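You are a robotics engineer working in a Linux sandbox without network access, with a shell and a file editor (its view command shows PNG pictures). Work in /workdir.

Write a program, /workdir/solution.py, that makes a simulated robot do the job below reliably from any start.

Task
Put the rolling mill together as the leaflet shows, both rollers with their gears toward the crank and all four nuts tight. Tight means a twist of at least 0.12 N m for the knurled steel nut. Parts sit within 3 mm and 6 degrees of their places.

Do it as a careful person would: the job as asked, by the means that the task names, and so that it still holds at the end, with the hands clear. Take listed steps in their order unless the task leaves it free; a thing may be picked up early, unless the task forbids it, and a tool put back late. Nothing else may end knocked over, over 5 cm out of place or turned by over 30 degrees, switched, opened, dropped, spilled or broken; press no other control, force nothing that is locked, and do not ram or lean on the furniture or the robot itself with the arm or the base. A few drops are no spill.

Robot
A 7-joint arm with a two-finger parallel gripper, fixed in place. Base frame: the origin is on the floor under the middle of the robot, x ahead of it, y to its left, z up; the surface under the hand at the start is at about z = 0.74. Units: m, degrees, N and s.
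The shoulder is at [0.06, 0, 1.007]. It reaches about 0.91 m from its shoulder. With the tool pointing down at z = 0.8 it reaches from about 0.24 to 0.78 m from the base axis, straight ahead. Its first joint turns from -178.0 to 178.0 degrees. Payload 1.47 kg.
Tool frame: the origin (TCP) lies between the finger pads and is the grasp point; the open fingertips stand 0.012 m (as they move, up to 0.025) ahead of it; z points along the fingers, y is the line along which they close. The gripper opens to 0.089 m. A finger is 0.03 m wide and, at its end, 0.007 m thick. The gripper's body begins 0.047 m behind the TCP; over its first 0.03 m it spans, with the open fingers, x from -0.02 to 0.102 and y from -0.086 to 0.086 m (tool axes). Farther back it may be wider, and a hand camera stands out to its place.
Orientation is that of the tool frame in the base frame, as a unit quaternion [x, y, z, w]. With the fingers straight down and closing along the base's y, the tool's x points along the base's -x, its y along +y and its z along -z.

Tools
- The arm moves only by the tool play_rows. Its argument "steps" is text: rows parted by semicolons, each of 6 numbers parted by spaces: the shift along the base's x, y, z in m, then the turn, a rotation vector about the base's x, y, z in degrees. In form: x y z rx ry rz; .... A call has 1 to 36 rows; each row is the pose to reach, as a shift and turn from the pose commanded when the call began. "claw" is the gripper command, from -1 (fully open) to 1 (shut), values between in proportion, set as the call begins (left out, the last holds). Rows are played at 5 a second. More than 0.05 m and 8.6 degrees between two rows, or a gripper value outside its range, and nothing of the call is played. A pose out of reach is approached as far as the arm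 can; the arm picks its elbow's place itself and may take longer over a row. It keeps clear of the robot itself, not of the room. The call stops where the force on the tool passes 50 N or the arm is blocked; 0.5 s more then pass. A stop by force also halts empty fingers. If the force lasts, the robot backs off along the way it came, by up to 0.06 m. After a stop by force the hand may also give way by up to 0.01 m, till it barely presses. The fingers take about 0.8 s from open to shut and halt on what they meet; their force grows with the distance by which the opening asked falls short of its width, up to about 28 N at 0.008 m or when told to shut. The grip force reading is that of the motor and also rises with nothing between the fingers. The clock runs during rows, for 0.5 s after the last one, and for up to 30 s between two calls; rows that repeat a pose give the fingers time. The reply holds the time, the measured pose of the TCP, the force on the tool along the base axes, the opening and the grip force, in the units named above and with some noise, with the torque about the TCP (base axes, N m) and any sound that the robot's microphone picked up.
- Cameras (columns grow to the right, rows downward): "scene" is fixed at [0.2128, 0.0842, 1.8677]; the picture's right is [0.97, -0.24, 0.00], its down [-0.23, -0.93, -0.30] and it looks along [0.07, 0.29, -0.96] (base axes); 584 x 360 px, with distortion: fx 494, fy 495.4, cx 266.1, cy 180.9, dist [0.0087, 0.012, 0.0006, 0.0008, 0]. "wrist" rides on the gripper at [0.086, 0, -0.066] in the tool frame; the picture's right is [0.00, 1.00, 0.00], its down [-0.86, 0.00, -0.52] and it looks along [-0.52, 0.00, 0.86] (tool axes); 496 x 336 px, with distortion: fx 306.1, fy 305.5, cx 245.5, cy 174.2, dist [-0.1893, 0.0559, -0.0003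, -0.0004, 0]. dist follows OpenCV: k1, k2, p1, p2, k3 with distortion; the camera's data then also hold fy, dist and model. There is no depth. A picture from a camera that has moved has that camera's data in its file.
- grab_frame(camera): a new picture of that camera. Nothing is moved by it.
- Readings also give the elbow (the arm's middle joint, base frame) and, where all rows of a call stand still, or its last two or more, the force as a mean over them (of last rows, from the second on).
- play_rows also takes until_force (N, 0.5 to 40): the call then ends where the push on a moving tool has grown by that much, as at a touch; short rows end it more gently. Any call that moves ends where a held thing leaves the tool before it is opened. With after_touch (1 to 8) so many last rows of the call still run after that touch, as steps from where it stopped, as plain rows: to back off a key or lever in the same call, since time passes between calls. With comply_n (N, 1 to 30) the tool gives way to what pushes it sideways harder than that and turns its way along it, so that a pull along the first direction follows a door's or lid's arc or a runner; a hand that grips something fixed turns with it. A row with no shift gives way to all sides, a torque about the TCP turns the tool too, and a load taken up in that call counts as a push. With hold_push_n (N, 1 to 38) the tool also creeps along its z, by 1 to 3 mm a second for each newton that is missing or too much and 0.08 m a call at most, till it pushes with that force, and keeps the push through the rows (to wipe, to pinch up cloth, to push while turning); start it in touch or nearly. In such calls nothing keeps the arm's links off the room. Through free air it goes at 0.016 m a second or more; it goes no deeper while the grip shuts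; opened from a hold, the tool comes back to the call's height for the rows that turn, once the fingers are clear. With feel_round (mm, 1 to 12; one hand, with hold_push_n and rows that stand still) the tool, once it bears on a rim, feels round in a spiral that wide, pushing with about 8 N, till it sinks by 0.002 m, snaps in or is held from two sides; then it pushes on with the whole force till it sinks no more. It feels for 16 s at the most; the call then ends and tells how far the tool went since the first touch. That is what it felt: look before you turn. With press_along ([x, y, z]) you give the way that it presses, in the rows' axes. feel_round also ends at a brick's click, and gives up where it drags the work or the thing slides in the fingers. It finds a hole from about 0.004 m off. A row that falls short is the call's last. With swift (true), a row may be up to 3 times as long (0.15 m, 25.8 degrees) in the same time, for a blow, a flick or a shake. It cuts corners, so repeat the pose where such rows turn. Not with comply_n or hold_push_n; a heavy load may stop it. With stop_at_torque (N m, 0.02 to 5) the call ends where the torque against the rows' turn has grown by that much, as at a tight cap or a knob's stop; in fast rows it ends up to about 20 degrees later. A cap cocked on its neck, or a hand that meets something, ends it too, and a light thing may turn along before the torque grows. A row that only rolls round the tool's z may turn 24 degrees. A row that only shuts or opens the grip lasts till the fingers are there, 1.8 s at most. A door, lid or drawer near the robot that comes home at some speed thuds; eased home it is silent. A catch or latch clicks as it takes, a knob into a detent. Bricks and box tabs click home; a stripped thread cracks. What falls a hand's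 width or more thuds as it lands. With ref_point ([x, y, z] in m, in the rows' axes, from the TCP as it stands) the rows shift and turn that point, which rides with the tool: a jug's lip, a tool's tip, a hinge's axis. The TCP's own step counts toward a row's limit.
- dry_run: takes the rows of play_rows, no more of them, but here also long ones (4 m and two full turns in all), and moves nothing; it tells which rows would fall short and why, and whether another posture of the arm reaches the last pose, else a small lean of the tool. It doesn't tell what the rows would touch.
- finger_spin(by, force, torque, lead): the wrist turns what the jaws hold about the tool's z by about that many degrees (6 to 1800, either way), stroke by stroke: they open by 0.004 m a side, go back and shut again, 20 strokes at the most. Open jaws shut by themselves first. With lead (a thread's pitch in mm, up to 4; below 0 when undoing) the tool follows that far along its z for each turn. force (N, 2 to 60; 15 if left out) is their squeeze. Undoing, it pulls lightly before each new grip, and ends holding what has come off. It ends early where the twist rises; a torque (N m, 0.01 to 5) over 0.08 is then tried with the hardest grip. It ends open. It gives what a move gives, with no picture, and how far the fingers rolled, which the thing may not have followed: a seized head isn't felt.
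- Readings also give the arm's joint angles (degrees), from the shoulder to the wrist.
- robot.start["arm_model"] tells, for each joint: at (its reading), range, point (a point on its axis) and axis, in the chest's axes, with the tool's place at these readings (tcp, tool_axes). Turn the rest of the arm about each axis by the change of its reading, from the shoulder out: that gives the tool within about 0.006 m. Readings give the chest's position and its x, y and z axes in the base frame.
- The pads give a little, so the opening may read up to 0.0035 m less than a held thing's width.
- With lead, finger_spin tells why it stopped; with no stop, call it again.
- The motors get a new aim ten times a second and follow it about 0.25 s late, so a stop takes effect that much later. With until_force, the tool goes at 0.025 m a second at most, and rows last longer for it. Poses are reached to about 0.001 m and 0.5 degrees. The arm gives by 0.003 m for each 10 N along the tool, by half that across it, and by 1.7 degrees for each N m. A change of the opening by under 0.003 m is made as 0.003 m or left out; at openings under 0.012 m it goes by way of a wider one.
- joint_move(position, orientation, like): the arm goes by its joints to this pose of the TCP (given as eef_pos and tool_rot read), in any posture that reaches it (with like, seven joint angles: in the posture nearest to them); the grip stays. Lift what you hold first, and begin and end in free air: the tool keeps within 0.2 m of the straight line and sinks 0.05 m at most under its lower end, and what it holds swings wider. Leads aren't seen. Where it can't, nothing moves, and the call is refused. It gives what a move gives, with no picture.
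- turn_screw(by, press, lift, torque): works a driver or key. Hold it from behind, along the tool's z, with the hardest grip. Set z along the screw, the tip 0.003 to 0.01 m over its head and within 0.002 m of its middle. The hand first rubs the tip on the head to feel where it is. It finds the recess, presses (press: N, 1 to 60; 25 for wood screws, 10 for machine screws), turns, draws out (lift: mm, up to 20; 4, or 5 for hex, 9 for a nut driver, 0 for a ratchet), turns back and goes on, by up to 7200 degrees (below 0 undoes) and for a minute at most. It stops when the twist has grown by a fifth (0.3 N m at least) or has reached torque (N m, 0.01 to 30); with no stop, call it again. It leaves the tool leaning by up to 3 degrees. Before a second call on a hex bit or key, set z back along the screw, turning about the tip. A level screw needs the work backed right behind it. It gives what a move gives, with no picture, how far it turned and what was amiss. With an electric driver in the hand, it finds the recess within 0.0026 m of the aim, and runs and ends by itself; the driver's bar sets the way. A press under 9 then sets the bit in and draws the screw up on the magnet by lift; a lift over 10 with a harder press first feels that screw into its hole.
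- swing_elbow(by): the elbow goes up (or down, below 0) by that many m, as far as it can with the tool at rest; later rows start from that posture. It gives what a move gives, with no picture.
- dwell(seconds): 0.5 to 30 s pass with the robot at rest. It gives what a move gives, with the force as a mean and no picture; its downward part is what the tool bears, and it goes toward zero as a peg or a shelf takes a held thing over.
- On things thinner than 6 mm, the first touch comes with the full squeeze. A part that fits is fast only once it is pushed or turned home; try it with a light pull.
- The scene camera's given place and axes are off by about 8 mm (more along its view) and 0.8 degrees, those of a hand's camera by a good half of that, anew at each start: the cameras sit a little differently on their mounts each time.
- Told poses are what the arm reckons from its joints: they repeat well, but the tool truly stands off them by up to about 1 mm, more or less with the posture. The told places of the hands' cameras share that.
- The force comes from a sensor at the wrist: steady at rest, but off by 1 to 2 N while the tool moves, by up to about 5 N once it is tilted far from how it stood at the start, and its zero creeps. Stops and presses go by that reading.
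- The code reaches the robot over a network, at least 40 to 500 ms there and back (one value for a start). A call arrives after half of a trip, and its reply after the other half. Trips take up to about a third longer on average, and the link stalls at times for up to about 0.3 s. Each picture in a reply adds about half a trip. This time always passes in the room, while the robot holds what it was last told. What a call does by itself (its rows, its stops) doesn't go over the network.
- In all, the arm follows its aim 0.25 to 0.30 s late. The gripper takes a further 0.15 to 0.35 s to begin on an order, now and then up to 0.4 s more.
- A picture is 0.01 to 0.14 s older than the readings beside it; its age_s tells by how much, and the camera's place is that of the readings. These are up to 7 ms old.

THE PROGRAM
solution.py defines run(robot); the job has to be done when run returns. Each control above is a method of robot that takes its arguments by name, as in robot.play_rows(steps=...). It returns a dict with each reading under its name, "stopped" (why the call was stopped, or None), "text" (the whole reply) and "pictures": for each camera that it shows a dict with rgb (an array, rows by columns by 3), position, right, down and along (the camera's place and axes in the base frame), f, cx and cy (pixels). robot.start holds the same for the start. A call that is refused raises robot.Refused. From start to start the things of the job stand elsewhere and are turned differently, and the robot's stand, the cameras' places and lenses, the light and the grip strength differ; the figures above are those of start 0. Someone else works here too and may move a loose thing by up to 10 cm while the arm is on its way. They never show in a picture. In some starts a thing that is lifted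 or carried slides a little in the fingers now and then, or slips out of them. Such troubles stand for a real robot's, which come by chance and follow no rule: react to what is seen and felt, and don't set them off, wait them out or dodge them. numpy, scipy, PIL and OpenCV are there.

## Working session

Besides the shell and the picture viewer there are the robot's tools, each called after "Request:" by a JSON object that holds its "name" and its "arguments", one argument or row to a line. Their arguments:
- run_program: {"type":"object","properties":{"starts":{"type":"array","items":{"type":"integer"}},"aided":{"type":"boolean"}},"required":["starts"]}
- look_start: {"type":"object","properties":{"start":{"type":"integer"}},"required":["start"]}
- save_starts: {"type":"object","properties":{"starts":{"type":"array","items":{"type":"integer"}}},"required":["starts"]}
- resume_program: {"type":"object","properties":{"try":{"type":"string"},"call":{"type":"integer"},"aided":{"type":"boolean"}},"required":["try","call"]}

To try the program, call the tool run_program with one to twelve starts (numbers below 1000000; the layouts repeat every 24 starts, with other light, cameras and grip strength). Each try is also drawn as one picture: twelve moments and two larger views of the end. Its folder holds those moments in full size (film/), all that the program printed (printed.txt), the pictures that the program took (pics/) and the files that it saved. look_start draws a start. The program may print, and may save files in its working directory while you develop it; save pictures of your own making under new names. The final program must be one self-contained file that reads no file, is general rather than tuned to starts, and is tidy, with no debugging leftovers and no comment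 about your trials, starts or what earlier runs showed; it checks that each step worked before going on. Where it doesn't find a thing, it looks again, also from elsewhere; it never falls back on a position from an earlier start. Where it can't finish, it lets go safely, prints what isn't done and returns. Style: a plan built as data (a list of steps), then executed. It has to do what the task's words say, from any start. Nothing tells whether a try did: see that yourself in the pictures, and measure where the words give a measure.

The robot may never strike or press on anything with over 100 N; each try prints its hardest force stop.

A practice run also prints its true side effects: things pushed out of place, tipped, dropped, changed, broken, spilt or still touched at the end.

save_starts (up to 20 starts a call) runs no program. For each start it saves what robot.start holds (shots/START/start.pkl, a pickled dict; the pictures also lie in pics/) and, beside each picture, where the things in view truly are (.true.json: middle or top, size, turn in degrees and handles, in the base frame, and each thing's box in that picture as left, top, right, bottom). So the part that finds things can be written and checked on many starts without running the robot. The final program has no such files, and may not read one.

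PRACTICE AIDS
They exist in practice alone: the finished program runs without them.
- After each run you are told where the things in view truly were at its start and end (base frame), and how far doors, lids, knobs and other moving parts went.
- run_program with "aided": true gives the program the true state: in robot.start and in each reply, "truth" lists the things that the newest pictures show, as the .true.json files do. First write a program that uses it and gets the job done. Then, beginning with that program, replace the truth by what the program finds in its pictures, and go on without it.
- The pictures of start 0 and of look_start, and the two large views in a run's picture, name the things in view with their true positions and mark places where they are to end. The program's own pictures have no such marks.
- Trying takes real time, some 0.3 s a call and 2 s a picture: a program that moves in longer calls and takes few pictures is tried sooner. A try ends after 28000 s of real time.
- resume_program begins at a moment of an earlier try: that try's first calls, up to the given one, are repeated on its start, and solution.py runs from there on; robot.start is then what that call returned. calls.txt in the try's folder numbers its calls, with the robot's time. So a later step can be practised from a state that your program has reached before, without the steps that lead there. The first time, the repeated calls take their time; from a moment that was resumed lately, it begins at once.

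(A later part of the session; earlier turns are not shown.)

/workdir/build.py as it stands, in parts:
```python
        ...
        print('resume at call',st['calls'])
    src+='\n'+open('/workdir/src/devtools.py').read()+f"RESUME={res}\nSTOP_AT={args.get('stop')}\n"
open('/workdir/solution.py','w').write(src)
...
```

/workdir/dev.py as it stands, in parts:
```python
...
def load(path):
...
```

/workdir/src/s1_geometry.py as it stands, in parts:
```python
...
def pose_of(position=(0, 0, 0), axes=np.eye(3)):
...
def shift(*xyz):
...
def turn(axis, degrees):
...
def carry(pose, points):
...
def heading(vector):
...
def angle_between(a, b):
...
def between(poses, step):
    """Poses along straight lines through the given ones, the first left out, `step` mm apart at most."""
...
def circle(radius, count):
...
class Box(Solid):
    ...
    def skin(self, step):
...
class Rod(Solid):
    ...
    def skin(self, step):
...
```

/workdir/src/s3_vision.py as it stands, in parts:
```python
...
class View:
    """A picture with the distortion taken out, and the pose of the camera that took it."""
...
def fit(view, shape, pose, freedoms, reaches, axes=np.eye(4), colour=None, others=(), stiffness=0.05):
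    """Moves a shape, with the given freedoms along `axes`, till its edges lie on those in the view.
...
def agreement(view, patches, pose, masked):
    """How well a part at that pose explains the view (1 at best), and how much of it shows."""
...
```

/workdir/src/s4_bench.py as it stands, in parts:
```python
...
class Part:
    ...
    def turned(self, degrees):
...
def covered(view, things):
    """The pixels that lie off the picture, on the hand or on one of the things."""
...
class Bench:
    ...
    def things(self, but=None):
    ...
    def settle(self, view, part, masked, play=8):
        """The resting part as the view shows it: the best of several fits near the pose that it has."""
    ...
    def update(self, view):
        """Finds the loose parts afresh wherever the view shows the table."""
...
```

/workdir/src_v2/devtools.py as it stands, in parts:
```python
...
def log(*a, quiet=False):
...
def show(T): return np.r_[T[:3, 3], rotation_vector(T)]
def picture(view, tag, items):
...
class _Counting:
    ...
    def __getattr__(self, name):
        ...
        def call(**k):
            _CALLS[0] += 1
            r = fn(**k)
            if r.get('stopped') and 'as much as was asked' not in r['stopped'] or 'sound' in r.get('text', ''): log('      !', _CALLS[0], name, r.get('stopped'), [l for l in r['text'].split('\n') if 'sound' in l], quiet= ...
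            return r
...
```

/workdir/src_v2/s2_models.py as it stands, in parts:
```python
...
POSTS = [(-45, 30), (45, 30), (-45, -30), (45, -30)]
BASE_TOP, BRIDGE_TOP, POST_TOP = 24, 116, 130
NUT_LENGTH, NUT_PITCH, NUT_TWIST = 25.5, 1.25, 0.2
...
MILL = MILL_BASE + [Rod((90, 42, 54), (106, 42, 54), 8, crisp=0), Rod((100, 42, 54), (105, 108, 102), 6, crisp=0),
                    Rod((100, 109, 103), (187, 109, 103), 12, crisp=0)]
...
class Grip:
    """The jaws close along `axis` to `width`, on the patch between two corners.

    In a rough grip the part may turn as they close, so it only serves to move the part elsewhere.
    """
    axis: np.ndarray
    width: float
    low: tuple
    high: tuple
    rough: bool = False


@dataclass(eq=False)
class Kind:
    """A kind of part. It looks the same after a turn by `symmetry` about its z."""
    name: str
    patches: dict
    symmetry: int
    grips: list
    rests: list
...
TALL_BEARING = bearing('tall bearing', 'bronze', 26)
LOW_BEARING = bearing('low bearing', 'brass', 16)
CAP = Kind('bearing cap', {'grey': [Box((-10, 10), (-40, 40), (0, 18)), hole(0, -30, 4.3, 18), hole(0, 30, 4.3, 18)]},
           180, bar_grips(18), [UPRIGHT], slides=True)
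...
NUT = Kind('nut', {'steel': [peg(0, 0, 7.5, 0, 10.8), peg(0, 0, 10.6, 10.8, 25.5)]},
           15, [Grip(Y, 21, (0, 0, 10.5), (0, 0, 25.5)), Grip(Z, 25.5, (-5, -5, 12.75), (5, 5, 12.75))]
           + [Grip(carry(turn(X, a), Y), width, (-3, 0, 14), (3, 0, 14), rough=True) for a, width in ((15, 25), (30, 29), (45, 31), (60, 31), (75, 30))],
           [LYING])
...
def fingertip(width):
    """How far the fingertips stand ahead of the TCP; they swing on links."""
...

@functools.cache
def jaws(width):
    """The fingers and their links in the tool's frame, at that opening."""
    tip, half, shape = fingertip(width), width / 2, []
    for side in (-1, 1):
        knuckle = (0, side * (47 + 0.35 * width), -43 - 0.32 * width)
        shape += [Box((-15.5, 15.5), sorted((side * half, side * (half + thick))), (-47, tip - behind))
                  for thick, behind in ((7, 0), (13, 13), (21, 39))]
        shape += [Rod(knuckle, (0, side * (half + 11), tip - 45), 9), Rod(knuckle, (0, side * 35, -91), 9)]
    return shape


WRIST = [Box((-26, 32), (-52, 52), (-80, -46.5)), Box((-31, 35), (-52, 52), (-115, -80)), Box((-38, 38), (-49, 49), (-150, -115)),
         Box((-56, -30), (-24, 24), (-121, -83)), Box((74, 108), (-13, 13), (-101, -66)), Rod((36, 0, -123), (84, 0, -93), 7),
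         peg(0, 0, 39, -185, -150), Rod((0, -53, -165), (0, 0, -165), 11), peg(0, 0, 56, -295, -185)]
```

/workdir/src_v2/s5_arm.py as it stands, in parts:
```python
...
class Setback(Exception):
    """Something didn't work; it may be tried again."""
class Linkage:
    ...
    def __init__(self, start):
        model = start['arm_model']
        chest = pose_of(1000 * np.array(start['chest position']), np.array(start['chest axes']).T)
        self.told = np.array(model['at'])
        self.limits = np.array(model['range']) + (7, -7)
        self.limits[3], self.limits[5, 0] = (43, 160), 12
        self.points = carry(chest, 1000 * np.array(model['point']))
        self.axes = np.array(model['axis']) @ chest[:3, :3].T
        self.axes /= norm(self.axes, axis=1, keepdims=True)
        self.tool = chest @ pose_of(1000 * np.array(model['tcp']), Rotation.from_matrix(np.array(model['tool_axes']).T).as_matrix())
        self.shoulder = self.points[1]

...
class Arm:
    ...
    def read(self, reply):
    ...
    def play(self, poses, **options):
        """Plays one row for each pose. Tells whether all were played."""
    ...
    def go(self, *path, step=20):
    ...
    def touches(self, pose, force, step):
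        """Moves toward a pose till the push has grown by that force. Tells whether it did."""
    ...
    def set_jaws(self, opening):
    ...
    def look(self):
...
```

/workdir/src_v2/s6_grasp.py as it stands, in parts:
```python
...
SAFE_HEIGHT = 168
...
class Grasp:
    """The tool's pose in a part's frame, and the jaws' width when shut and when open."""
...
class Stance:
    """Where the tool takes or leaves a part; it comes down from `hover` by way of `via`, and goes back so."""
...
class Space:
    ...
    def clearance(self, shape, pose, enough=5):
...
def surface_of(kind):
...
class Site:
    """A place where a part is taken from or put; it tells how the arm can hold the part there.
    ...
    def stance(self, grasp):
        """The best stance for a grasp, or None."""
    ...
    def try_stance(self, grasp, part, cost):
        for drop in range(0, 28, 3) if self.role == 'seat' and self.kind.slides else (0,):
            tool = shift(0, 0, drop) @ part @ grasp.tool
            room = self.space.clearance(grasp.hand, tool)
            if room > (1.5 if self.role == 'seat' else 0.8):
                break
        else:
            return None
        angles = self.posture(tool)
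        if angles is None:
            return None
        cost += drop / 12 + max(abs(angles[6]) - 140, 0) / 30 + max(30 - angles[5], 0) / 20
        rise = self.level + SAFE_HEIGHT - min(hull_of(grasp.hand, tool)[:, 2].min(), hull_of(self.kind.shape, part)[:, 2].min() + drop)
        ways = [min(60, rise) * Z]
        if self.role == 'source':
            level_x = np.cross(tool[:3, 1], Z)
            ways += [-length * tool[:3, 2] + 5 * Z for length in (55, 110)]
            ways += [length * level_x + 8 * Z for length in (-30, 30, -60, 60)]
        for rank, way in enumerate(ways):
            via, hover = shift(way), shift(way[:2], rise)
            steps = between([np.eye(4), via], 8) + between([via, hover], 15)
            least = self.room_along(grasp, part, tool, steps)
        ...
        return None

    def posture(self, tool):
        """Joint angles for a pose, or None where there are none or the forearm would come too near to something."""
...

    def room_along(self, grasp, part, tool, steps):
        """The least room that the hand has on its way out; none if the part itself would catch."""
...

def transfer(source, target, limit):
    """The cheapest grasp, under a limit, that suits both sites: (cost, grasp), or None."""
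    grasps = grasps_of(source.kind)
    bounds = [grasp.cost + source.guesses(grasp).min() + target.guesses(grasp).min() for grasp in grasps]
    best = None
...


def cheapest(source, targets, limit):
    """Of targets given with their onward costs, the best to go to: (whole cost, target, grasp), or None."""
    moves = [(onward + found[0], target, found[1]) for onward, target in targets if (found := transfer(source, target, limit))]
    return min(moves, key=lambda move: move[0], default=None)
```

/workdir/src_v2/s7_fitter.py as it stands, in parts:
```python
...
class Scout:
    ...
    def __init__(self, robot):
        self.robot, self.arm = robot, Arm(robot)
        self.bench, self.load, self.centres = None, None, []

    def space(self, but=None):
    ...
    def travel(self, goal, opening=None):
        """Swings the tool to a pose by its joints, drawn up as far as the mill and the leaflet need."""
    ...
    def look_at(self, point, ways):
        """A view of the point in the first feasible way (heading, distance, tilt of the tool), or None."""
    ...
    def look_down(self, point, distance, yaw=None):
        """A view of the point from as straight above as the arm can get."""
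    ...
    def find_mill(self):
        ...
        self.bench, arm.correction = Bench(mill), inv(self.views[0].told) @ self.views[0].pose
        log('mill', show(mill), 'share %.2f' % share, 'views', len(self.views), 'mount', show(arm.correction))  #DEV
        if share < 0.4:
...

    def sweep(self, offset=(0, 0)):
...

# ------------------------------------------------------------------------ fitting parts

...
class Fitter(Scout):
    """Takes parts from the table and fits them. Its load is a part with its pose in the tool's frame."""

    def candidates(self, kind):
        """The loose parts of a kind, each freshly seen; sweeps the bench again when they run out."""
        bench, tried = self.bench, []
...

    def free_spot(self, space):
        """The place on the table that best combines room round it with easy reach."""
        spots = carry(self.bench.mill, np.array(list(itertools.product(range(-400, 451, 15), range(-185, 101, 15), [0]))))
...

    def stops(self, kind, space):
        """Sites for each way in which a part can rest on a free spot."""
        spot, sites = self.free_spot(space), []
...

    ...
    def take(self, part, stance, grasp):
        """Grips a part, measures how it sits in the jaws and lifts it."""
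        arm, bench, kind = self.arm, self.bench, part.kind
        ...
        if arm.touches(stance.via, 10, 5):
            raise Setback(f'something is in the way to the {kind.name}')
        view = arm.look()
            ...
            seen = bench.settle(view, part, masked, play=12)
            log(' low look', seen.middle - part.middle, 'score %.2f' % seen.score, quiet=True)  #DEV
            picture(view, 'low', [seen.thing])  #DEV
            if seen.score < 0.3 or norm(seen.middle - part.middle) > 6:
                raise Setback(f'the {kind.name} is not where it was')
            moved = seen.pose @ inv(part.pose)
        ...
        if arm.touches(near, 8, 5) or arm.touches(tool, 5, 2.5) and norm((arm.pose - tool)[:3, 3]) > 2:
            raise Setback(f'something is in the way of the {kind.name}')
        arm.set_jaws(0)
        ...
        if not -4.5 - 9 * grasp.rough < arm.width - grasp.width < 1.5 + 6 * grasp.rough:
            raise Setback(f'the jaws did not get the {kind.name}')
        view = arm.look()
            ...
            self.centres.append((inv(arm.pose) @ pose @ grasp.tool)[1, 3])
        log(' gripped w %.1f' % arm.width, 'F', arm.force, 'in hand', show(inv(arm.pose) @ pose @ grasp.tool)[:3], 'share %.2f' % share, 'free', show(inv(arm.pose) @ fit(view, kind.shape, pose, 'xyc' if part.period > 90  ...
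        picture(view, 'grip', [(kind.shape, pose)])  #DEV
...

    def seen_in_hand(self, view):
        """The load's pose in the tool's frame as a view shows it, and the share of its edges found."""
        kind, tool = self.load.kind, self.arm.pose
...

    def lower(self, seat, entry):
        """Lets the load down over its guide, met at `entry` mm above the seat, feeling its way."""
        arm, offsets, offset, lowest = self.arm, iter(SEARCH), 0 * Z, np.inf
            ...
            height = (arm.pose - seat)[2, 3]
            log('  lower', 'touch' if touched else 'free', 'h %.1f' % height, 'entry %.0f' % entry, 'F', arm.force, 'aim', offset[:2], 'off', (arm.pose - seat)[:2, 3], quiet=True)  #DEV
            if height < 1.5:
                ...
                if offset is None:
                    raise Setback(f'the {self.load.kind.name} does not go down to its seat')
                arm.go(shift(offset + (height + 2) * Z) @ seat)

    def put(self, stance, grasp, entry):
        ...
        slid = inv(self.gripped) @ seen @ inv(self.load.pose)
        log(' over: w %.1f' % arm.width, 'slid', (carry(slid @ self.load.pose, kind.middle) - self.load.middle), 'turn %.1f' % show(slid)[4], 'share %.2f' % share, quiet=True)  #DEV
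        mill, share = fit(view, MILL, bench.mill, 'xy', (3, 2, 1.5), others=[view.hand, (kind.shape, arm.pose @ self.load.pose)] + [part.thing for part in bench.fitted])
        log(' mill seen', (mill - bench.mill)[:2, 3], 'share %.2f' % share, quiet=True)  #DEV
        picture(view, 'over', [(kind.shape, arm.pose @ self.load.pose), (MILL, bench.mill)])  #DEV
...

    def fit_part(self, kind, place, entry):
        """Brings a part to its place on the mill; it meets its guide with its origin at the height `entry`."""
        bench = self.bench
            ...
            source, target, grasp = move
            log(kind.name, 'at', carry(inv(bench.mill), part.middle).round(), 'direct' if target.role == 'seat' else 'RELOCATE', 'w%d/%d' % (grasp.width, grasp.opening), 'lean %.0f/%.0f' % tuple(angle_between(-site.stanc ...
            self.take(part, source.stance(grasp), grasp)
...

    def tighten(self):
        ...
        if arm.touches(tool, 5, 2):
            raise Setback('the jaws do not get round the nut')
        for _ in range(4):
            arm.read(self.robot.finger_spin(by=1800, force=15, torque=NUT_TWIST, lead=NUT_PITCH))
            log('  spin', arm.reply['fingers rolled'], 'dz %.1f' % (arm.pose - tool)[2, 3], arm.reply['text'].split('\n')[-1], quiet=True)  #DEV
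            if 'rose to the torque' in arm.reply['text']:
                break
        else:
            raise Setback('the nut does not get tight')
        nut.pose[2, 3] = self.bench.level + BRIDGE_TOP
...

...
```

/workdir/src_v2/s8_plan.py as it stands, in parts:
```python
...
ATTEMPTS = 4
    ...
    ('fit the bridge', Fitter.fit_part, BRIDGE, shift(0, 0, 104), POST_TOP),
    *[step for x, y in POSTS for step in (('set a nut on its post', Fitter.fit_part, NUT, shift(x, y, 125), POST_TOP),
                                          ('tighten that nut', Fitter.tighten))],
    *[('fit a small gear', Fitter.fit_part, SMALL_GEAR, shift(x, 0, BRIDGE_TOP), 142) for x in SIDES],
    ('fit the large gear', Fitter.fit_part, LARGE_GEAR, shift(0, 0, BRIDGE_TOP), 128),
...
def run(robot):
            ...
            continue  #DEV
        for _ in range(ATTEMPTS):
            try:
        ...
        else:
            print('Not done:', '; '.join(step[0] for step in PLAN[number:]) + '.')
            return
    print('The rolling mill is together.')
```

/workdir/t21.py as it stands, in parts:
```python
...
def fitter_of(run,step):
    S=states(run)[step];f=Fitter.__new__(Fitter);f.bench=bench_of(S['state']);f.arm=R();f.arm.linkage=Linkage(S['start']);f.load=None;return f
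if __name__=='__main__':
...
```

View /workdir/v/a.png

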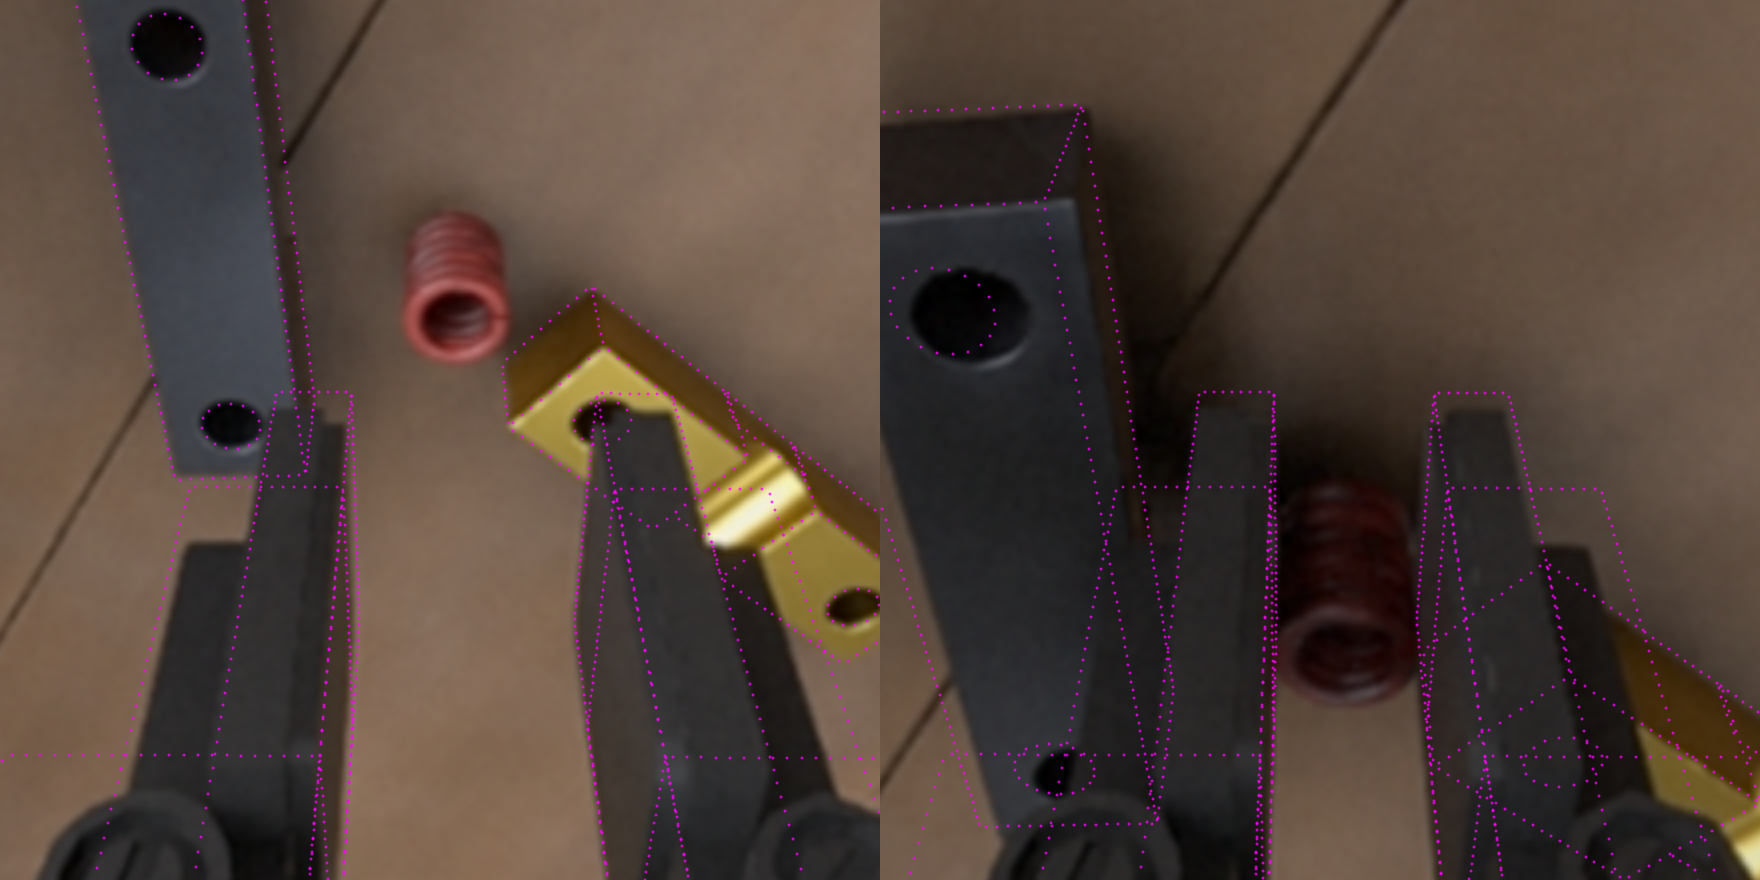

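```bash
cd /workdir
python - <<'E'
p='src/s2_models.py';s=open(p).read()
s=s.replace("for thick, behind in ((7, 0), (13, 13), (21, 39))]","for thick, behind in ((8.7, 0), (10.7, 4), (13, 9), (16.5, 15), (21, 27))]")
s=s.replace('''    rough: bool = False


@dataclass(eq=False)
class Kind''','''    rough: bool = False

    def __post_init__(self):
        patch = Box(*zip(self.low, self.high))
        self.points = patch.skin(1)
        self.frame = pose_of(patch.frame[:3, 3], Rotation.align_vectors([self.axis], [Y])[0].as_matrix())


@dataclass(eq=False)
class Kind''')
open(p,'w').write(s)

p='src/s5_arm.py';s=open(p).read()
s=s.replace("(43, 160), 12","(40, 160), 12")
open(p,'w').write(s)

p='src/s6_grasp.py';s=open(p).read()
old=s[s.index("@functools.cache\ndef grasps_of"):s.index("@functools.cache\ndef hand_corners")]
new='''def grasps_at(kind, grip, angle, aside, deep, askew=(0, 0, 0)):
    """The sound grasps, with wide and with narrow jaws, from that side of a grip, that far off its middle and that deep."""
    tip, rough = fingertip(grip.width), grip.rough or any(askew)
    tool = grip.frame @ turn(Y, angle) @ turn(np.array(askew, float), 1) @ shift(aside, 0, deep - tip)
    held = carry(inv(tool), grip.points)[:, ::2] - (0, tip)
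    held = held[(abs(held[:, 0]) < 14.5) & (held[:, 1] < -0.5) & (held[:, 1] > -32)]
    if len(held) == 0 or norm(np.ptp(held, axis=0)) < 4.5 or held[:, 1].min() > -4:
        return []
    lever = norm(carry(inv(tool), kind.middle)[::2] - (0, tip) - held.mean(0))
    cost = 12 / norm(np.ptp(held, axis=0)) + 8 / -held[:, 1].min() + (lever / 18) ** 2 + abs(aside) / 25
    cost += 1.5 * (grip is not kind.grips[0]) + 4 * rough
    openings = min(grip.width + max(8, 0.3 * grip.width), 88), grip.width + 4.5
    return [Grasp(tool, grip.width, opening, cost + 2 * rank, rough) for rank, opening in enumerate(openings)
            if surface_of(kind).clearance(WRIST + jaws(opening), tool @ shift(0, 0, tip - fingertip(opening))) > 1]


@functools.cache
def grasps_of(kind):
    """An even spread of the ways to hold a kind of part."""
    ways = itertools.product(kind.grips, range(0, 360, 15), (0, -5, 5, -11, 11, -17, 17, -25, 25), (-8, -3, 0, 2, 4, 6, 9, 12))
    return [grasp for way in ways for grasp in grasps_at(kind, *way)]


def odd_grasps(kind, chance):
    """Rough grasps drawn by chance from between those of the even spread, for a part in a tight corner."""
    ways = chance.uniform((0, -25, -8, -8, 0, -8), (360, 25, 12, 8, 0, 8), (8000, 6))
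    return [grasp for way in ways for grasp in grasps_at(kind, chance.choice(kind.grips), *way[:3], way[3:])]


'''
s=s.replace(old,new)
old=s[s.index("        ways = [min(60, rise) * Z]"):s.index("    def posture(self")]
new='''        for rank, (via, hover) in enumerate(self.ways_out(tool, rise)):
            if self.posture(via @ tool) is not None and self.posture(hover @ tool) is not None:
                least = self.room_along(grasp, part, tool, between([np.eye(4), via], 8) + between([via, hover], 15))
                if least > 0.8:
                    return Stance(part, tool, via @ tool, hover @ tool, cost + 3 * max(1 - min(room, least) / 4, 0) + min(rank, 1))
        return None

    def ways_out(self, tool, rise):
        """Pairs of shifts for the tool, first to a point on the way and then to its hover; the plainest first."""
        ways, pulls = [min(60, rise) * Z], [0]
        if self.role == 'source':
            ways += [-length * tool[:3, 2] + 5 * Z for length in (55, 110)]
            ways += [length * np.cross(tool[:3, 1], Z) + 8 * Z for length in (-30, 30, -60, 60)]
            ways += [length * tool[:3, 1] + 28 * Z for length in (-40, 40)]
            pulls += [0.07 * (self.linkage.shoulder - tool[:3, 3])[:2]]
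        return [(shift(way), shift(way[:2] + pull, rise)) for pull in pulls for way in ways]

'''
s=s.replace(old,new)
s=s.replace('''def transfer(source, target, limit):
    """The cheapest grasp, under a limit, that suits both sites: (cost, grasp), or None."""
    grasps = grasps_of(source.kind)
''','''def transfer(source, target, grasps, limit):
    """The cheapest of the grasps, under a limit, that suits both sites: (cost, grasp), or None."""
''')
s=s.replace('''def cheapest(source, targets, limit):''','''def cheapest(source, targets, limit, grasps=None):''')
s=s.replace('''    moves = [(onward + found[0], target, found[1]) for onward, target in targets if (found := transfer(source, target, limit))]''','''    moves = [(onward + found[0], target, found[1]) for onward, target in targets
             if (found := transfer(source, target, grasps or grasps_of(source.kind), limit))]''')
open(p,'w').write(s)

p='src/s7_fitter.py';s=open(p).read()
head=s[:s.index("# ------------------------------------------------------------------------ fitting parts")]
head=head.replace("        self.bench, self.load, self.centres = None, None, []\n","        self.bench, self.load = None, None\n")
open('src/s7_scout.py','w').write(head.rstrip()+'\n')
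import os;os.remove(p);os.rename('src/s8_plan.py','src/s9_plan.py')
E
cat > src/s8_fitter.py <<'E'


# ------------------------------------------------------------------------ fitting parts

FAIR_COST = 12.5
SEARCH = np.vstack([circle(0, 2), circle(0.4, 5), circle(0.9, 7), circle(1.6, 10)])


@dataclass(eq=False)
class Move:
    """One carry of a part, from where it lies to its seat or to a stop on the table."""
    part: Part
    source: Site
    target: Site
    grasp: Grasp


class Planner(Scout):
    """Chooses which part to move, where to and how to hold it."""

    def __init__(self, robot):
        super().__init__(robot)
        self.chance = np.random.default_rng(0)

    def site(self, role, kind, pose, space):
        return Site(role, kind, pose, space, self.bench.level, self.arm.linkage)

    def candidates(self, kind):
        """The loose parts of a kind, each freshly seen; sweeps the bench again when they run out."""
        bench, tried = self.bench, []
        for offset in (None, (0, 0), (-100, 60)):
            for view in self.sweep(offset) if offset else []:
                bench.update(view)
            for _ in range(8):
                parts = [part for part in bench.loose if part.kind is kind and all(norm(part.middle - point) > 6 for point in tried)]
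                if not parts:
                    break
                point = min(parts, key=lambda part: norm(part.middle - bench.mill[:3, 3]) - 300 * part.score).middle
                view = self.look_down(point, 290)
                if view:
                    bench.update(view)
                tried.append(point)
                yield from [part for part in bench.loose if part.kind is kind and norm(part.middle - point) < 6]

    def free_spot(self, space):
        """The place on the table that best combines room round it with easy reach."""
        spots = carry(self.bench.mill, np.array(list(itertools.product(range(-400, 451, 15), range(-185, 101, 15), [0]))))
        room = space.tree.query(spots)[0]
        reach = norm((spots - self.arm.linkage.shoulder)[:, :2], axis=1)
        return spots[(np.minimum(room, 100) - abs(reach - 470) / 5).argmax()]

    def stops(self, kind, space):
        """Sites for each way in which a part can rest on a free spot."""
        spot, sites = self.free_spot(space), []
        for rest in kind.rests:
            part = Part(kind, shift(spot - carry(rest, kind.middle) * (1, 1, 0)) @ rest)
            sites += [self.site('stop', kind, part.turned(yaw), space) for yaw in range(0, part.period, 45)]
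        return sites

    def move_toward(self, part, place):
        """The move that brings a part to its place, or to a stop on the way there; or None."""
        space = self.space(but=part)
        source = self.site('source', part.kind, part.pose, space)
        frontier = [(0, self.site('seat', part.kind, place, space))]
        stops, targets = self.stops(part.kind, space), []
        for _ in range(3):
            if found := cheapest(source, frontier, FAIR_COST):
                return Move(part, source, *found[1:])
            targets += frontier
            onward = {stop: cheapest(stop, frontier, FAIR_COST) for stop in stops}
            frontier = [(found[0], stop) for stop, found in onward.items() if found]
            stops = [stop for stop in stops if not onward[stop]]
        found = cheapest(source, targets + frontier, 3 * FAIR_COST)
        return found and Move(part, source, *found[1:])

    def move_aside(self, part, grasps):
        """The move that brings a part to a free spot with one of those grasps, or None."""
        space = self.space(but=part)
        source = self.site('source', part.kind, part.pose, space)
        found = cheapest(source, [(0, stop) for stop in self.stops(part.kind, space)], 4 * FAIR_COST, grasps)
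        return found and Move(part, source, *found[1:])

    def moves(self, kind, place):
        """Moves that help to get a part of that kind to its place, or None for each that fails; the plainest first."""
        for part in self.candidates(kind):
            yield self.move_toward(part, place)
            for _ in range(4):
                yield self.move_aside(part, odd_grasps(kind, self.chance))
            for other in sorted(self.bench.loose, key=lambda other: norm(other.middle - part.middle)):
                if 0 < norm(other.middle - part.middle) < 130:
                    yield self.move_aside(other, grasps_of(other.kind))


class Fitter(Planner):
    """Takes parts from the table and fits them. Its load is a part with its pose in the tool's frame."""

    def __init__(self, robot):
        super().__init__(robot)
        self.grasp, self.held_width, self.gripped = None, 0, None
        self.centres, self.way_out, self.in_doubt = [], [], False

    def approach(self, part, stance, grasp):
        """Brings the open jaws round a part, with a last look at it on the way down."""
        arm, bench, kind = self.arm, self.bench, part.kind
        self.travel(stance.hover, grasp.opening)
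        self.way_out = [stance.via, stance.hover]
        if arm.touches(stance.via, 10, 5):
            raise Setback(f'something is in the way to the {kind.name}')
        view, tool = arm.look(), stance.tool
        masked = covered(view, bench.things(but=part))
        if agreement(view, kind.patches, part.pose, masked)[1] > 0.6:
            seen = bench.settle(view, part, masked, play=12)
            log(' low look', seen.middle - part.middle, 'score %.2f' % seen.score, quiet=True)  #DEV
            picture(view, 'low', [seen.thing])  #DEV
            if seen.score < 0.3 or norm(seen.middle - part.middle) > 6:
                raise Setback(f'the {kind.name} is not where it was')
            tool = seen.pose @ inv(part.pose) @ tool
        self.way_out.insert(0, between([tool, stance.via], 14)[0])
        if arm.touches(self.way_out[0], 8, 5) or arm.touches(tool, 5, 2.5) and norm((arm.pose - tool)[:3, 3]) > 2:
            raise Setback(f'something is in the way of the {kind.name}')

    def take(self, part, stance, grasp):
        """Grips a part, measures how it sits in the jaws and lifts it."""
        arm, kind = self.arm, part.kind
        self.approach(part, stance, grasp)
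        arm.set_jaws(0)
        arm.play([arm.aim])
        if not -4.5 - 9 * grasp.rough < arm.width - grasp.width < 1.5 + 6 * grasp.rough:
            arm.set_jaws(grasp.opening)
            raise Setback(f'the jaws did not get the {kind.name}')
        view = arm.look()
        pose = arm.pose @ shift(0, np.median(self.centres or 0), 0) @ inv(grasp.tool)
        pose[2, 3] = stance.part[2, 3]
        if kind in (TALL_BEARING, LOW_BEARING, CAP) and grasp.width < 30 and not grasp.rough:
            pose, share = fit(view, kind.shape, pose, 'xy', (6, 4, 3, 2, 1.5), turn(Z, heading(arm.pose[:3, 1])), kind.colour, [view.hand])
            self.centres.append((inv(arm.pose) @ pose @ grasp.tool)[1, 3])
        elif not grasp.rough:
            pose, share = fit(view, kind.shape, pose, 'y', (6, 4, 3, 2, 1.5), turn(Z, heading(arm.pose[:3, 1])), kind.colour, [view.hand])
        log(' gripped w %.1f' % arm.width, 'F', arm.force, 'in hand', show(inv(arm.pose) @ pose @ grasp.tool)[:3], 'share %.2f' % (0 if grasp.rough else share), quiet=True)  #DEV
        picture(view, 'grip', [(kind.shape, pose)])  #DEV
        self.load, self.grasp, self.held_width = Part(kind, inv(arm.pose) @ pose), grasp, arm.width
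        self.gripped = self.seen_in_hand(view)[0]
        self.bench.loose.remove(part)
        arm.go(shift(0, 0, 4) @ arm.aim, self.way_out[0], step=4)
        self.rise()

    def rise(self):
        """Takes the tool back up by the way that it came down."""
        path = [pose for pose in self.way_out if pose[2, 3] > self.arm.aim[2, 3] + 1]
        if path:
            self.arm.go(*path)
        self.way_out = []

    def seen_in_hand(self, view):
        """The load's pose in the tool's frame as a view shows it, and the share of its edges found."""
        kind, tool = self.load.kind, self.arm.pose
        sight = carry(tool, self.load.middle) - view.pose[:3, 3]
        axes = pose_of(axes=Rotation.align_vectors([tool[:3, 1], sight], [Y, Z], [np.inf, 1])[0].as_matrix())
        pose, share = fit(view, kind.shape, tool @ self.load.pose, 'xb', (8, 6, 4, 3, 2, 1.5), axes, None, [view.hand])
        return inv(tool) @ pose, share

    def check_hold(self):
        if self.arm.width < self.held_width - 5 - 8 * self.grasp.rough:
            raise Setback(f'the {self.load.kind.name} slipped out of the jaws')

    def lower(self, seat, entry):
        """Lets the load down over its guide, met at `entry` mm above the seat, feeling its way."""
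        arm, offsets, offset, lowest = self.arm, iter(SEARCH), 0 * Z, np.inf
        if arm.touches(shift(0, 0, entry + 2.5) @ seat, 8, 5):
            raise Setback(f'something is in the way of the {self.load.kind.name}')
        while True:
            height = (arm.aim - seat)[2, 3]
            depth, force, step = (4, 8, 4) if 8 < height < entry - 16 else (max(entry - 18 if height > 8 else 0, 3) - 5, 5, 1.5)
            touched = arm.touches(shift(offset + depth * Z) @ seat, force, step)
            self.check_hold()
            height = (arm.pose - seat)[2, 3]
            log('  lower', 'touch' if touched else 'free', 'h %.1f' % height, 'entry %.0f' % entry, 'F', arm.force, 'aim', offset[:2], 'off', (arm.pose - seat)[:2, 3], quiet=True)  #DEV
            if height < 1.5:
                return
            if touched:
                if height < lowest - 3:
                    offsets, lowest = iter(SEARCH), height
                offset = next(offsets, None)
                if offset is None:
                    raise Setback(f'the {self.load.kind.name} does not go down to its seat')
                arm.go(shift(offset + (height + 2) * Z) @ seat)

    def let_go(self):
        self.arm.set_jaws(self.grasp.opening)
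        self.load = None
        self.arm.go(shift(0, 0, 15) @ self.arm.aim, step=5)
        self.rise()

    def set_down(self, stance):
        """Lowers the load till it meets the table, and leaves it there."""
        kind = self.load.kind
        self.travel(stance.hover)
        self.way_out = [stance.hover]
        self.arm.go(shift(0, 0, 45) @ stance.tool)
        self.arm.touches(shift(0, 0, -1) @ stance.tool, 4, 2.5)
        log('  set down h %.1f' % (self.arm.pose - stance.tool)[2, 3], quiet=True)  #DEV
        self.let_go()
        self.bench.loose.append(Part(kind, stance.part))

    def put_on(self, stance, entry):
        """Lowers the load onto the mill, aimed by a last look at both, and leaves it there."""
        arm, bench, kind = self.arm, self.bench, self.load.kind
        drop = (stance.tool @ inv(self.grasp.tool) - stance.part)[2, 3]
        place = shift(0, 0, drop) @ stance.part
        self.travel(stance.hover)
        self.check_hold()
        view = arm.look()
        seen, share = self.seen_in_hand(view)
        log(' over: w %.1f' % arm.width, 'slid', carry(seen, kind.middle) - carry(self.gripped, kind.middle), 'turn %.1f' % show(seen @ inv(self.gripped))[4], 'share %.2f' % share, quiet=True)  #DEV
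        mill, share = fit(view, MILL, bench.mill, 'xy', (3, 2, 1.5), others=[view.hand, (kind.shape, arm.pose @ self.load.pose)] + [part.thing for part in bench.fitted])
        log(' mill seen', (mill - bench.mill)[:2, 3], 'share %.2f' % share, quiet=True)  #DEV
        picture(view, 'over', [(kind.shape, arm.pose @ self.load.pose), (MILL, bench.mill)])  #DEV
        if share > 0.4 and norm(mill - bench.mill) < 1.5:
            place = mill @ inv(bench.mill) @ place
        seat = place @ inv(self.load.pose)
        self.way_out = [shift(0, 0, (stance.hover - seat)[2, 3]) @ seat]
        arm.go(shift(0, 0, min(entry - drop + 20, (stance.hover - seat)[2, 3])) @ seat)
        self.lower(seat, entry - drop)
        self.let_go()

    def seated(self, part):
        """Whether the part is to be seen at its place on the mill, from one side or another."""
        outward = heading(self.bench.mill[:3, 1])
        for yaw in (0, -60, 60):  #DEV
            view = self.look_at(part.middle, [(outward + 180 + yaw, 220, 0), (outward + yaw, 220, 0), (outward + yaw, 260, 60)])  #DEV
            if view: picture(view, 'check', [part.thing])  #DEV
        return not self.in_doubt

    def fit_part(self, kind, place, entry):
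        """Brings a part to its place on the mill; it meets its guide with its origin at the height `entry`."""
        fitted, carries = Part(kind, self.bench.mill @ place), 0
        done = self.in_doubt and self.seated(fitted)
        while not done:
            move = next(filter(None, self.moves(kind, fitted.pose)), None)
            if move is None or carries == 6:
                raise Setback(f'there is no {kind.name} that the hand can bring to its place')
            carries += 1
            log(move.part.kind.name, 'at', carry(inv(self.bench.mill), move.part.middle).round(), 'direct' if move.target.role == 'seat' else 'RELOCATE', 'w%d/%d' % (move.grasp.width, move.grasp.opening), 'lean %.0f/%.0f' % tuple(angle_between(-site.stance(move.grasp).tool[:3, 2], Z) for site in (move.source, move.target)), quiet=True)  #DEV
            self.take(move.part, move.source.stance(move.grasp), move.grasp)
            if move.target.role == 'stop':
                self.set_down(move.target.stance(move.grasp))
                continue
            self.put_on(move.target.stance(move.grasp), entry - place[2, 3])
            self.in_doubt = False
            done = self.seated(fitted)
            if not done:
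                raise Setback(f'the {kind.name} is not in its place')
        self.bench.fitted.append(fitted)
        self.in_doubt = False

    def screw_on(self, place):
        """Sets a nut on its post, unless it is there already, and spins it down till the twist rises."""
        arm, bench = self.arm, self.bench
        if norm((inv(bench.mill) @ bench.fitted[-1].pose - place)[:2, 3]) > 1:
            self.fit_part(NUT, place, POST_TOP)
        nut = bench.fitted[-1]
        outward = heading(nut.middle - arm.linkage.shoulder)
        tool = shift(carry(nut.pose, (NUT_LENGTH - 12 + fingertip(21)) * Z)) @ turn(Z, outward) @ turn(X, 180)
        self.way_out = [shift(0, 0, 40) @ tool]
        self.travel(self.way_out[0], 32)
        arm.go(shift(0, 0, 16) @ tool)
        if arm.touches(tool, 5, 2):
            raise Setback('the jaws do not get round the nut')
        for _ in range(4):
            arm.read(self.robot.finger_spin(by=1800, force=15, torque=NUT_TWIST, lead=NUT_PITCH))
            log('  spin', arm.reply['fingers rolled'], 'dz %.1f' % (arm.pose - tool)[2, 3], 'w %.1f' % arm.width, arm.reply['text'].split('\n')[-1], quiet=True)  #DEV
            if 'rose to the torque' in arm.reply['text']:
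                break
        else:
            raise Setback('the nut does not get tight')
        nut.pose[2, 3] = bench.level + BRIDGE_TOP
        arm.go(shift(0, 0, 15) @ arm.aim, step=5)
        self.rise()

    def recover(self):
        """Gets the hand back up, sets down what it still holds, and looks for what it lost."""
        arm = self.arm
        self.in_doubt = self.in_doubt or bool(self.load)
        arm.play([arm.aim] * 3)
        if self.bench is None:
            return
        if self.load: picture(arm.look(), 'trouble', [(self.load.kind.shape, arm.pose @ self.load.pose)])  #DEV
        self.way_out = self.way_out or [shift(0, 0, SAFE_HEIGHT - self.room(self.space(), arm.pose)[1]) @ arm.aim]
        self.rise()
        if self.load and arm.width < self.held_width - 5 - 8 * self.grasp.rough:
            self.load = None
            for view in self.sweep():
                self.bench.update(view)
        elif self.load:
            stances = [stop.stance(self.grasp) for stop in self.stops(self.load.kind, self.space())]
            self.set_down(min(filter(None, stances), key=lambda stance: stance.cost))
E
python - <<'E'
p='/workdir/src/s9_plan.py';s=open(p).read()
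old=s[s.index("    *[step for x, y in POSTS"):s.index("    *[('fit a small gear'")]
s=s.replace(old,"    *[('screw on a nut', Fitter.screw_on, shift(x, y, 125)) for x, y in POSTS],\n")
old=s[s.index("        for _ in range(ATTEMPTS):"):s.index("        else:\n            print('Not done")]
s=s.replace(old,'''        for attempt in range(ATTEMPTS):
            try:
                if attempt:
                    fitter.recover()
                action(fitter, *details)
                break
            except (Setback, robot.Refused) as setback:
                print(f'Trying to {name}: {setback}.')
                log('  SETBACK', setback, quiet=True)  #DEV
''')
open(p,'w').write(s)
p='/workdir/src/devtools.py';s=open(p).read()
s=s.replace("if r.get('stopped') and 'as much as was asked' not in r['stopped'] or","if r.get('stopped') and 'as much as was asked' not in r['stopped'] and 'rose to the torque' not in r['stopped'] or")
open(p,'w').write(s)
E
sed -i 's/f=Fitter.__new__(Fitter);/f=Fitter.__new__(Fitter);f.chance=np.random.default_rng(0);/' t21.py
cat > t22.py <<'E'
from t21 import *
f=fitter_of('runs/014_start1',21);b=f.bench
p=[p for p in b.loose if p.kind is NUT][0]
t=time.time();m=f.move_toward(p,b.mill@shift(45,-30,125));print(m,time.time()-t)
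for i in range(3):
    t=time.time();g=odd_grasps(NUT,f.chance);t1=time.time()-t;m=f.move_aside(p,g)
    print(len(g),t1,time.time()-t)
    if m:
        s=m.source.stance(m.grasp);tm=inv(b.mill)@s.tool
        print(m.grasp.width,m.grasp.opening,m.grasp.cost,s.cost,angle_between(-tm[:3,2],Z),heading(-tm[:3,2]),(s.via-s.tool)[:3,3],f.space(p).clearance(m.grasp.hand,s.tool))
E
OMP_NUM_THREADS=1 python t22.py; python build.py
```

```text
Move(part=Part(kind=Kind(name='nut', patches={'steel': [<dev.Rod object at 0x7f240b75ee50>, <dev.Rod object at 0x7f240b75efd0>]}, symmetry=15, grips=[Grip(axis=array([0., 1., 0.]), width=21, low=(0, 0, 10.5), high=(0, 0, 25.5), rough=False), Grip(axis=array([0., 0., 1.]), width=25.5, low=(-5, -5, 12.75), high=(5, 5, 12.75), rough=False), Grip(axis=array([0.  , 0.97, 0.26]), width=25, low=(-3, 0, 14), high=(3, 0, 14), rough=True), Grip(axis=array([0.  , 0.87, 0.5 ]), width=29, low=(-3, 0, 14), high=(3, 0, 14), rough=True), Grip(axis=array([0.  , 0.71, 0.71]), width=31, low=(-3, 0, 14), high=(3, 0, 14), rough=True), Grip(axis=array([0.  , 0.5 , 0.87]), width=31, low=(-3, 0, 14), high=(3, 0, 14), rough=True), Grip(axis=array([0.  , 0.26, 0.97]), width=30, low=(-3, 0, 14), high=(3, 0, 14), rough=True)], rests=[array([[ 0. ,  0. ,  1. ,  0. ],
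       [ 0. ,  1. ,  0. ,  0. ],
       [-1. ,  0. ,  0. , 10.6],
       [ 0. ,  0. ,  0. ,  1. ]])], slides=False), pose=array([[  0.  ,  -0.85,   0.53, 676.24],
       [  0.  ,   0.53,   0.85, 309.57],
       [ -1.  ,   0.  ,   0.  , 749.99],
       [  0.  ,   0.  ,   0.  ,   1.  ]]), score=np.float32(0.6273235), sharpness=np.float64(1.0596301054753126)), source=<dev.Site object at 0x7f240b4dcad0>, target=<dev.Site object at 0x7f241a3ef490>, grasp=Grasp(tool=array([[-0.5 ,  0.  , -0.87, 23.35],
       [-0.75,  0.5 ,  0.43, -0.68],
       [ 0.43,  0.87, -0.25, 14.39],
       [ 0.  ,  0.  ,  0.  ,  1.  ]]), width=31, opening=40.3, cost=np.float64(9.153680260734804), rough=True)) 10.474848985671997
4702 2.8904919624328613 5.380757808685303
21 29 7.775629346819427 2.911376513152531 11.617271608528917 174.51060916046373 [-14.1   17.09 112.75] 4.1378450841461705
4733 2.9458181858062744 5.555753231048584
25 33 9.224735698926674 3.9667483048406247 6.229860821984457 178.92336165648098 [ -8.28   8.6  114.35] 2.223679232034055
4605 2.898813486099243 5.366248369216919
31 40.3 10.092347560616313 4.461671521198092 43.32849870634733 171.5161068799583 [-44.93  60.65  85.02] 2.2701373147814365
1550 lines
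```

```bash
cd /workdir && cat > sm.py <<'E'
"""sm.py run... : terse list of the unusual events in the logs"""
import sys,re
for run in sys.argv[1:]:
    print('##',run);step='';n=0;what=''
    for l in open(run+'/log.txt').read().splitlines()+['== end']:
        l=re.sub(r'\s+',' ',l).strip()
        if l.startswith('lower touch'): n+=1;last=l.split(' F ')[0];continue
        if l.startswith('lower'): continue
        if n>=8: print(' ',step,what,'touches',n,last)
        n=0
        if l.startswith('=='): step=l.split()[2] if len(l.split())>2 else '';continue
        if ' at [' in l:
            what=l.split(' at ')[0]
            if 'RELOCATE' in l or 'w80' in l: print(' ',step,l)
        elif l.startswith('over:'):
            v=[float(x) for x in re.findall(r'-?\d+\.\d*',l)]
            if max(map(abs,v[1:4]))>0.8 or abs(v[4])>(8 if what in('nut','spring') else 3): print(' ',step,what,l)
        elif l.startswith('low look'):
            v=[float(x) for x in re.findall(r'-?\d+\.\d*',l)]
            if max(map(abs,v[:2]))>2 or v[3]<.55: print(' ',step,what,l)
        elif l.startswith(('SETBACK','!','set down')): print(' ',step,what,l[:170])
E
```

```text
(no output)
```

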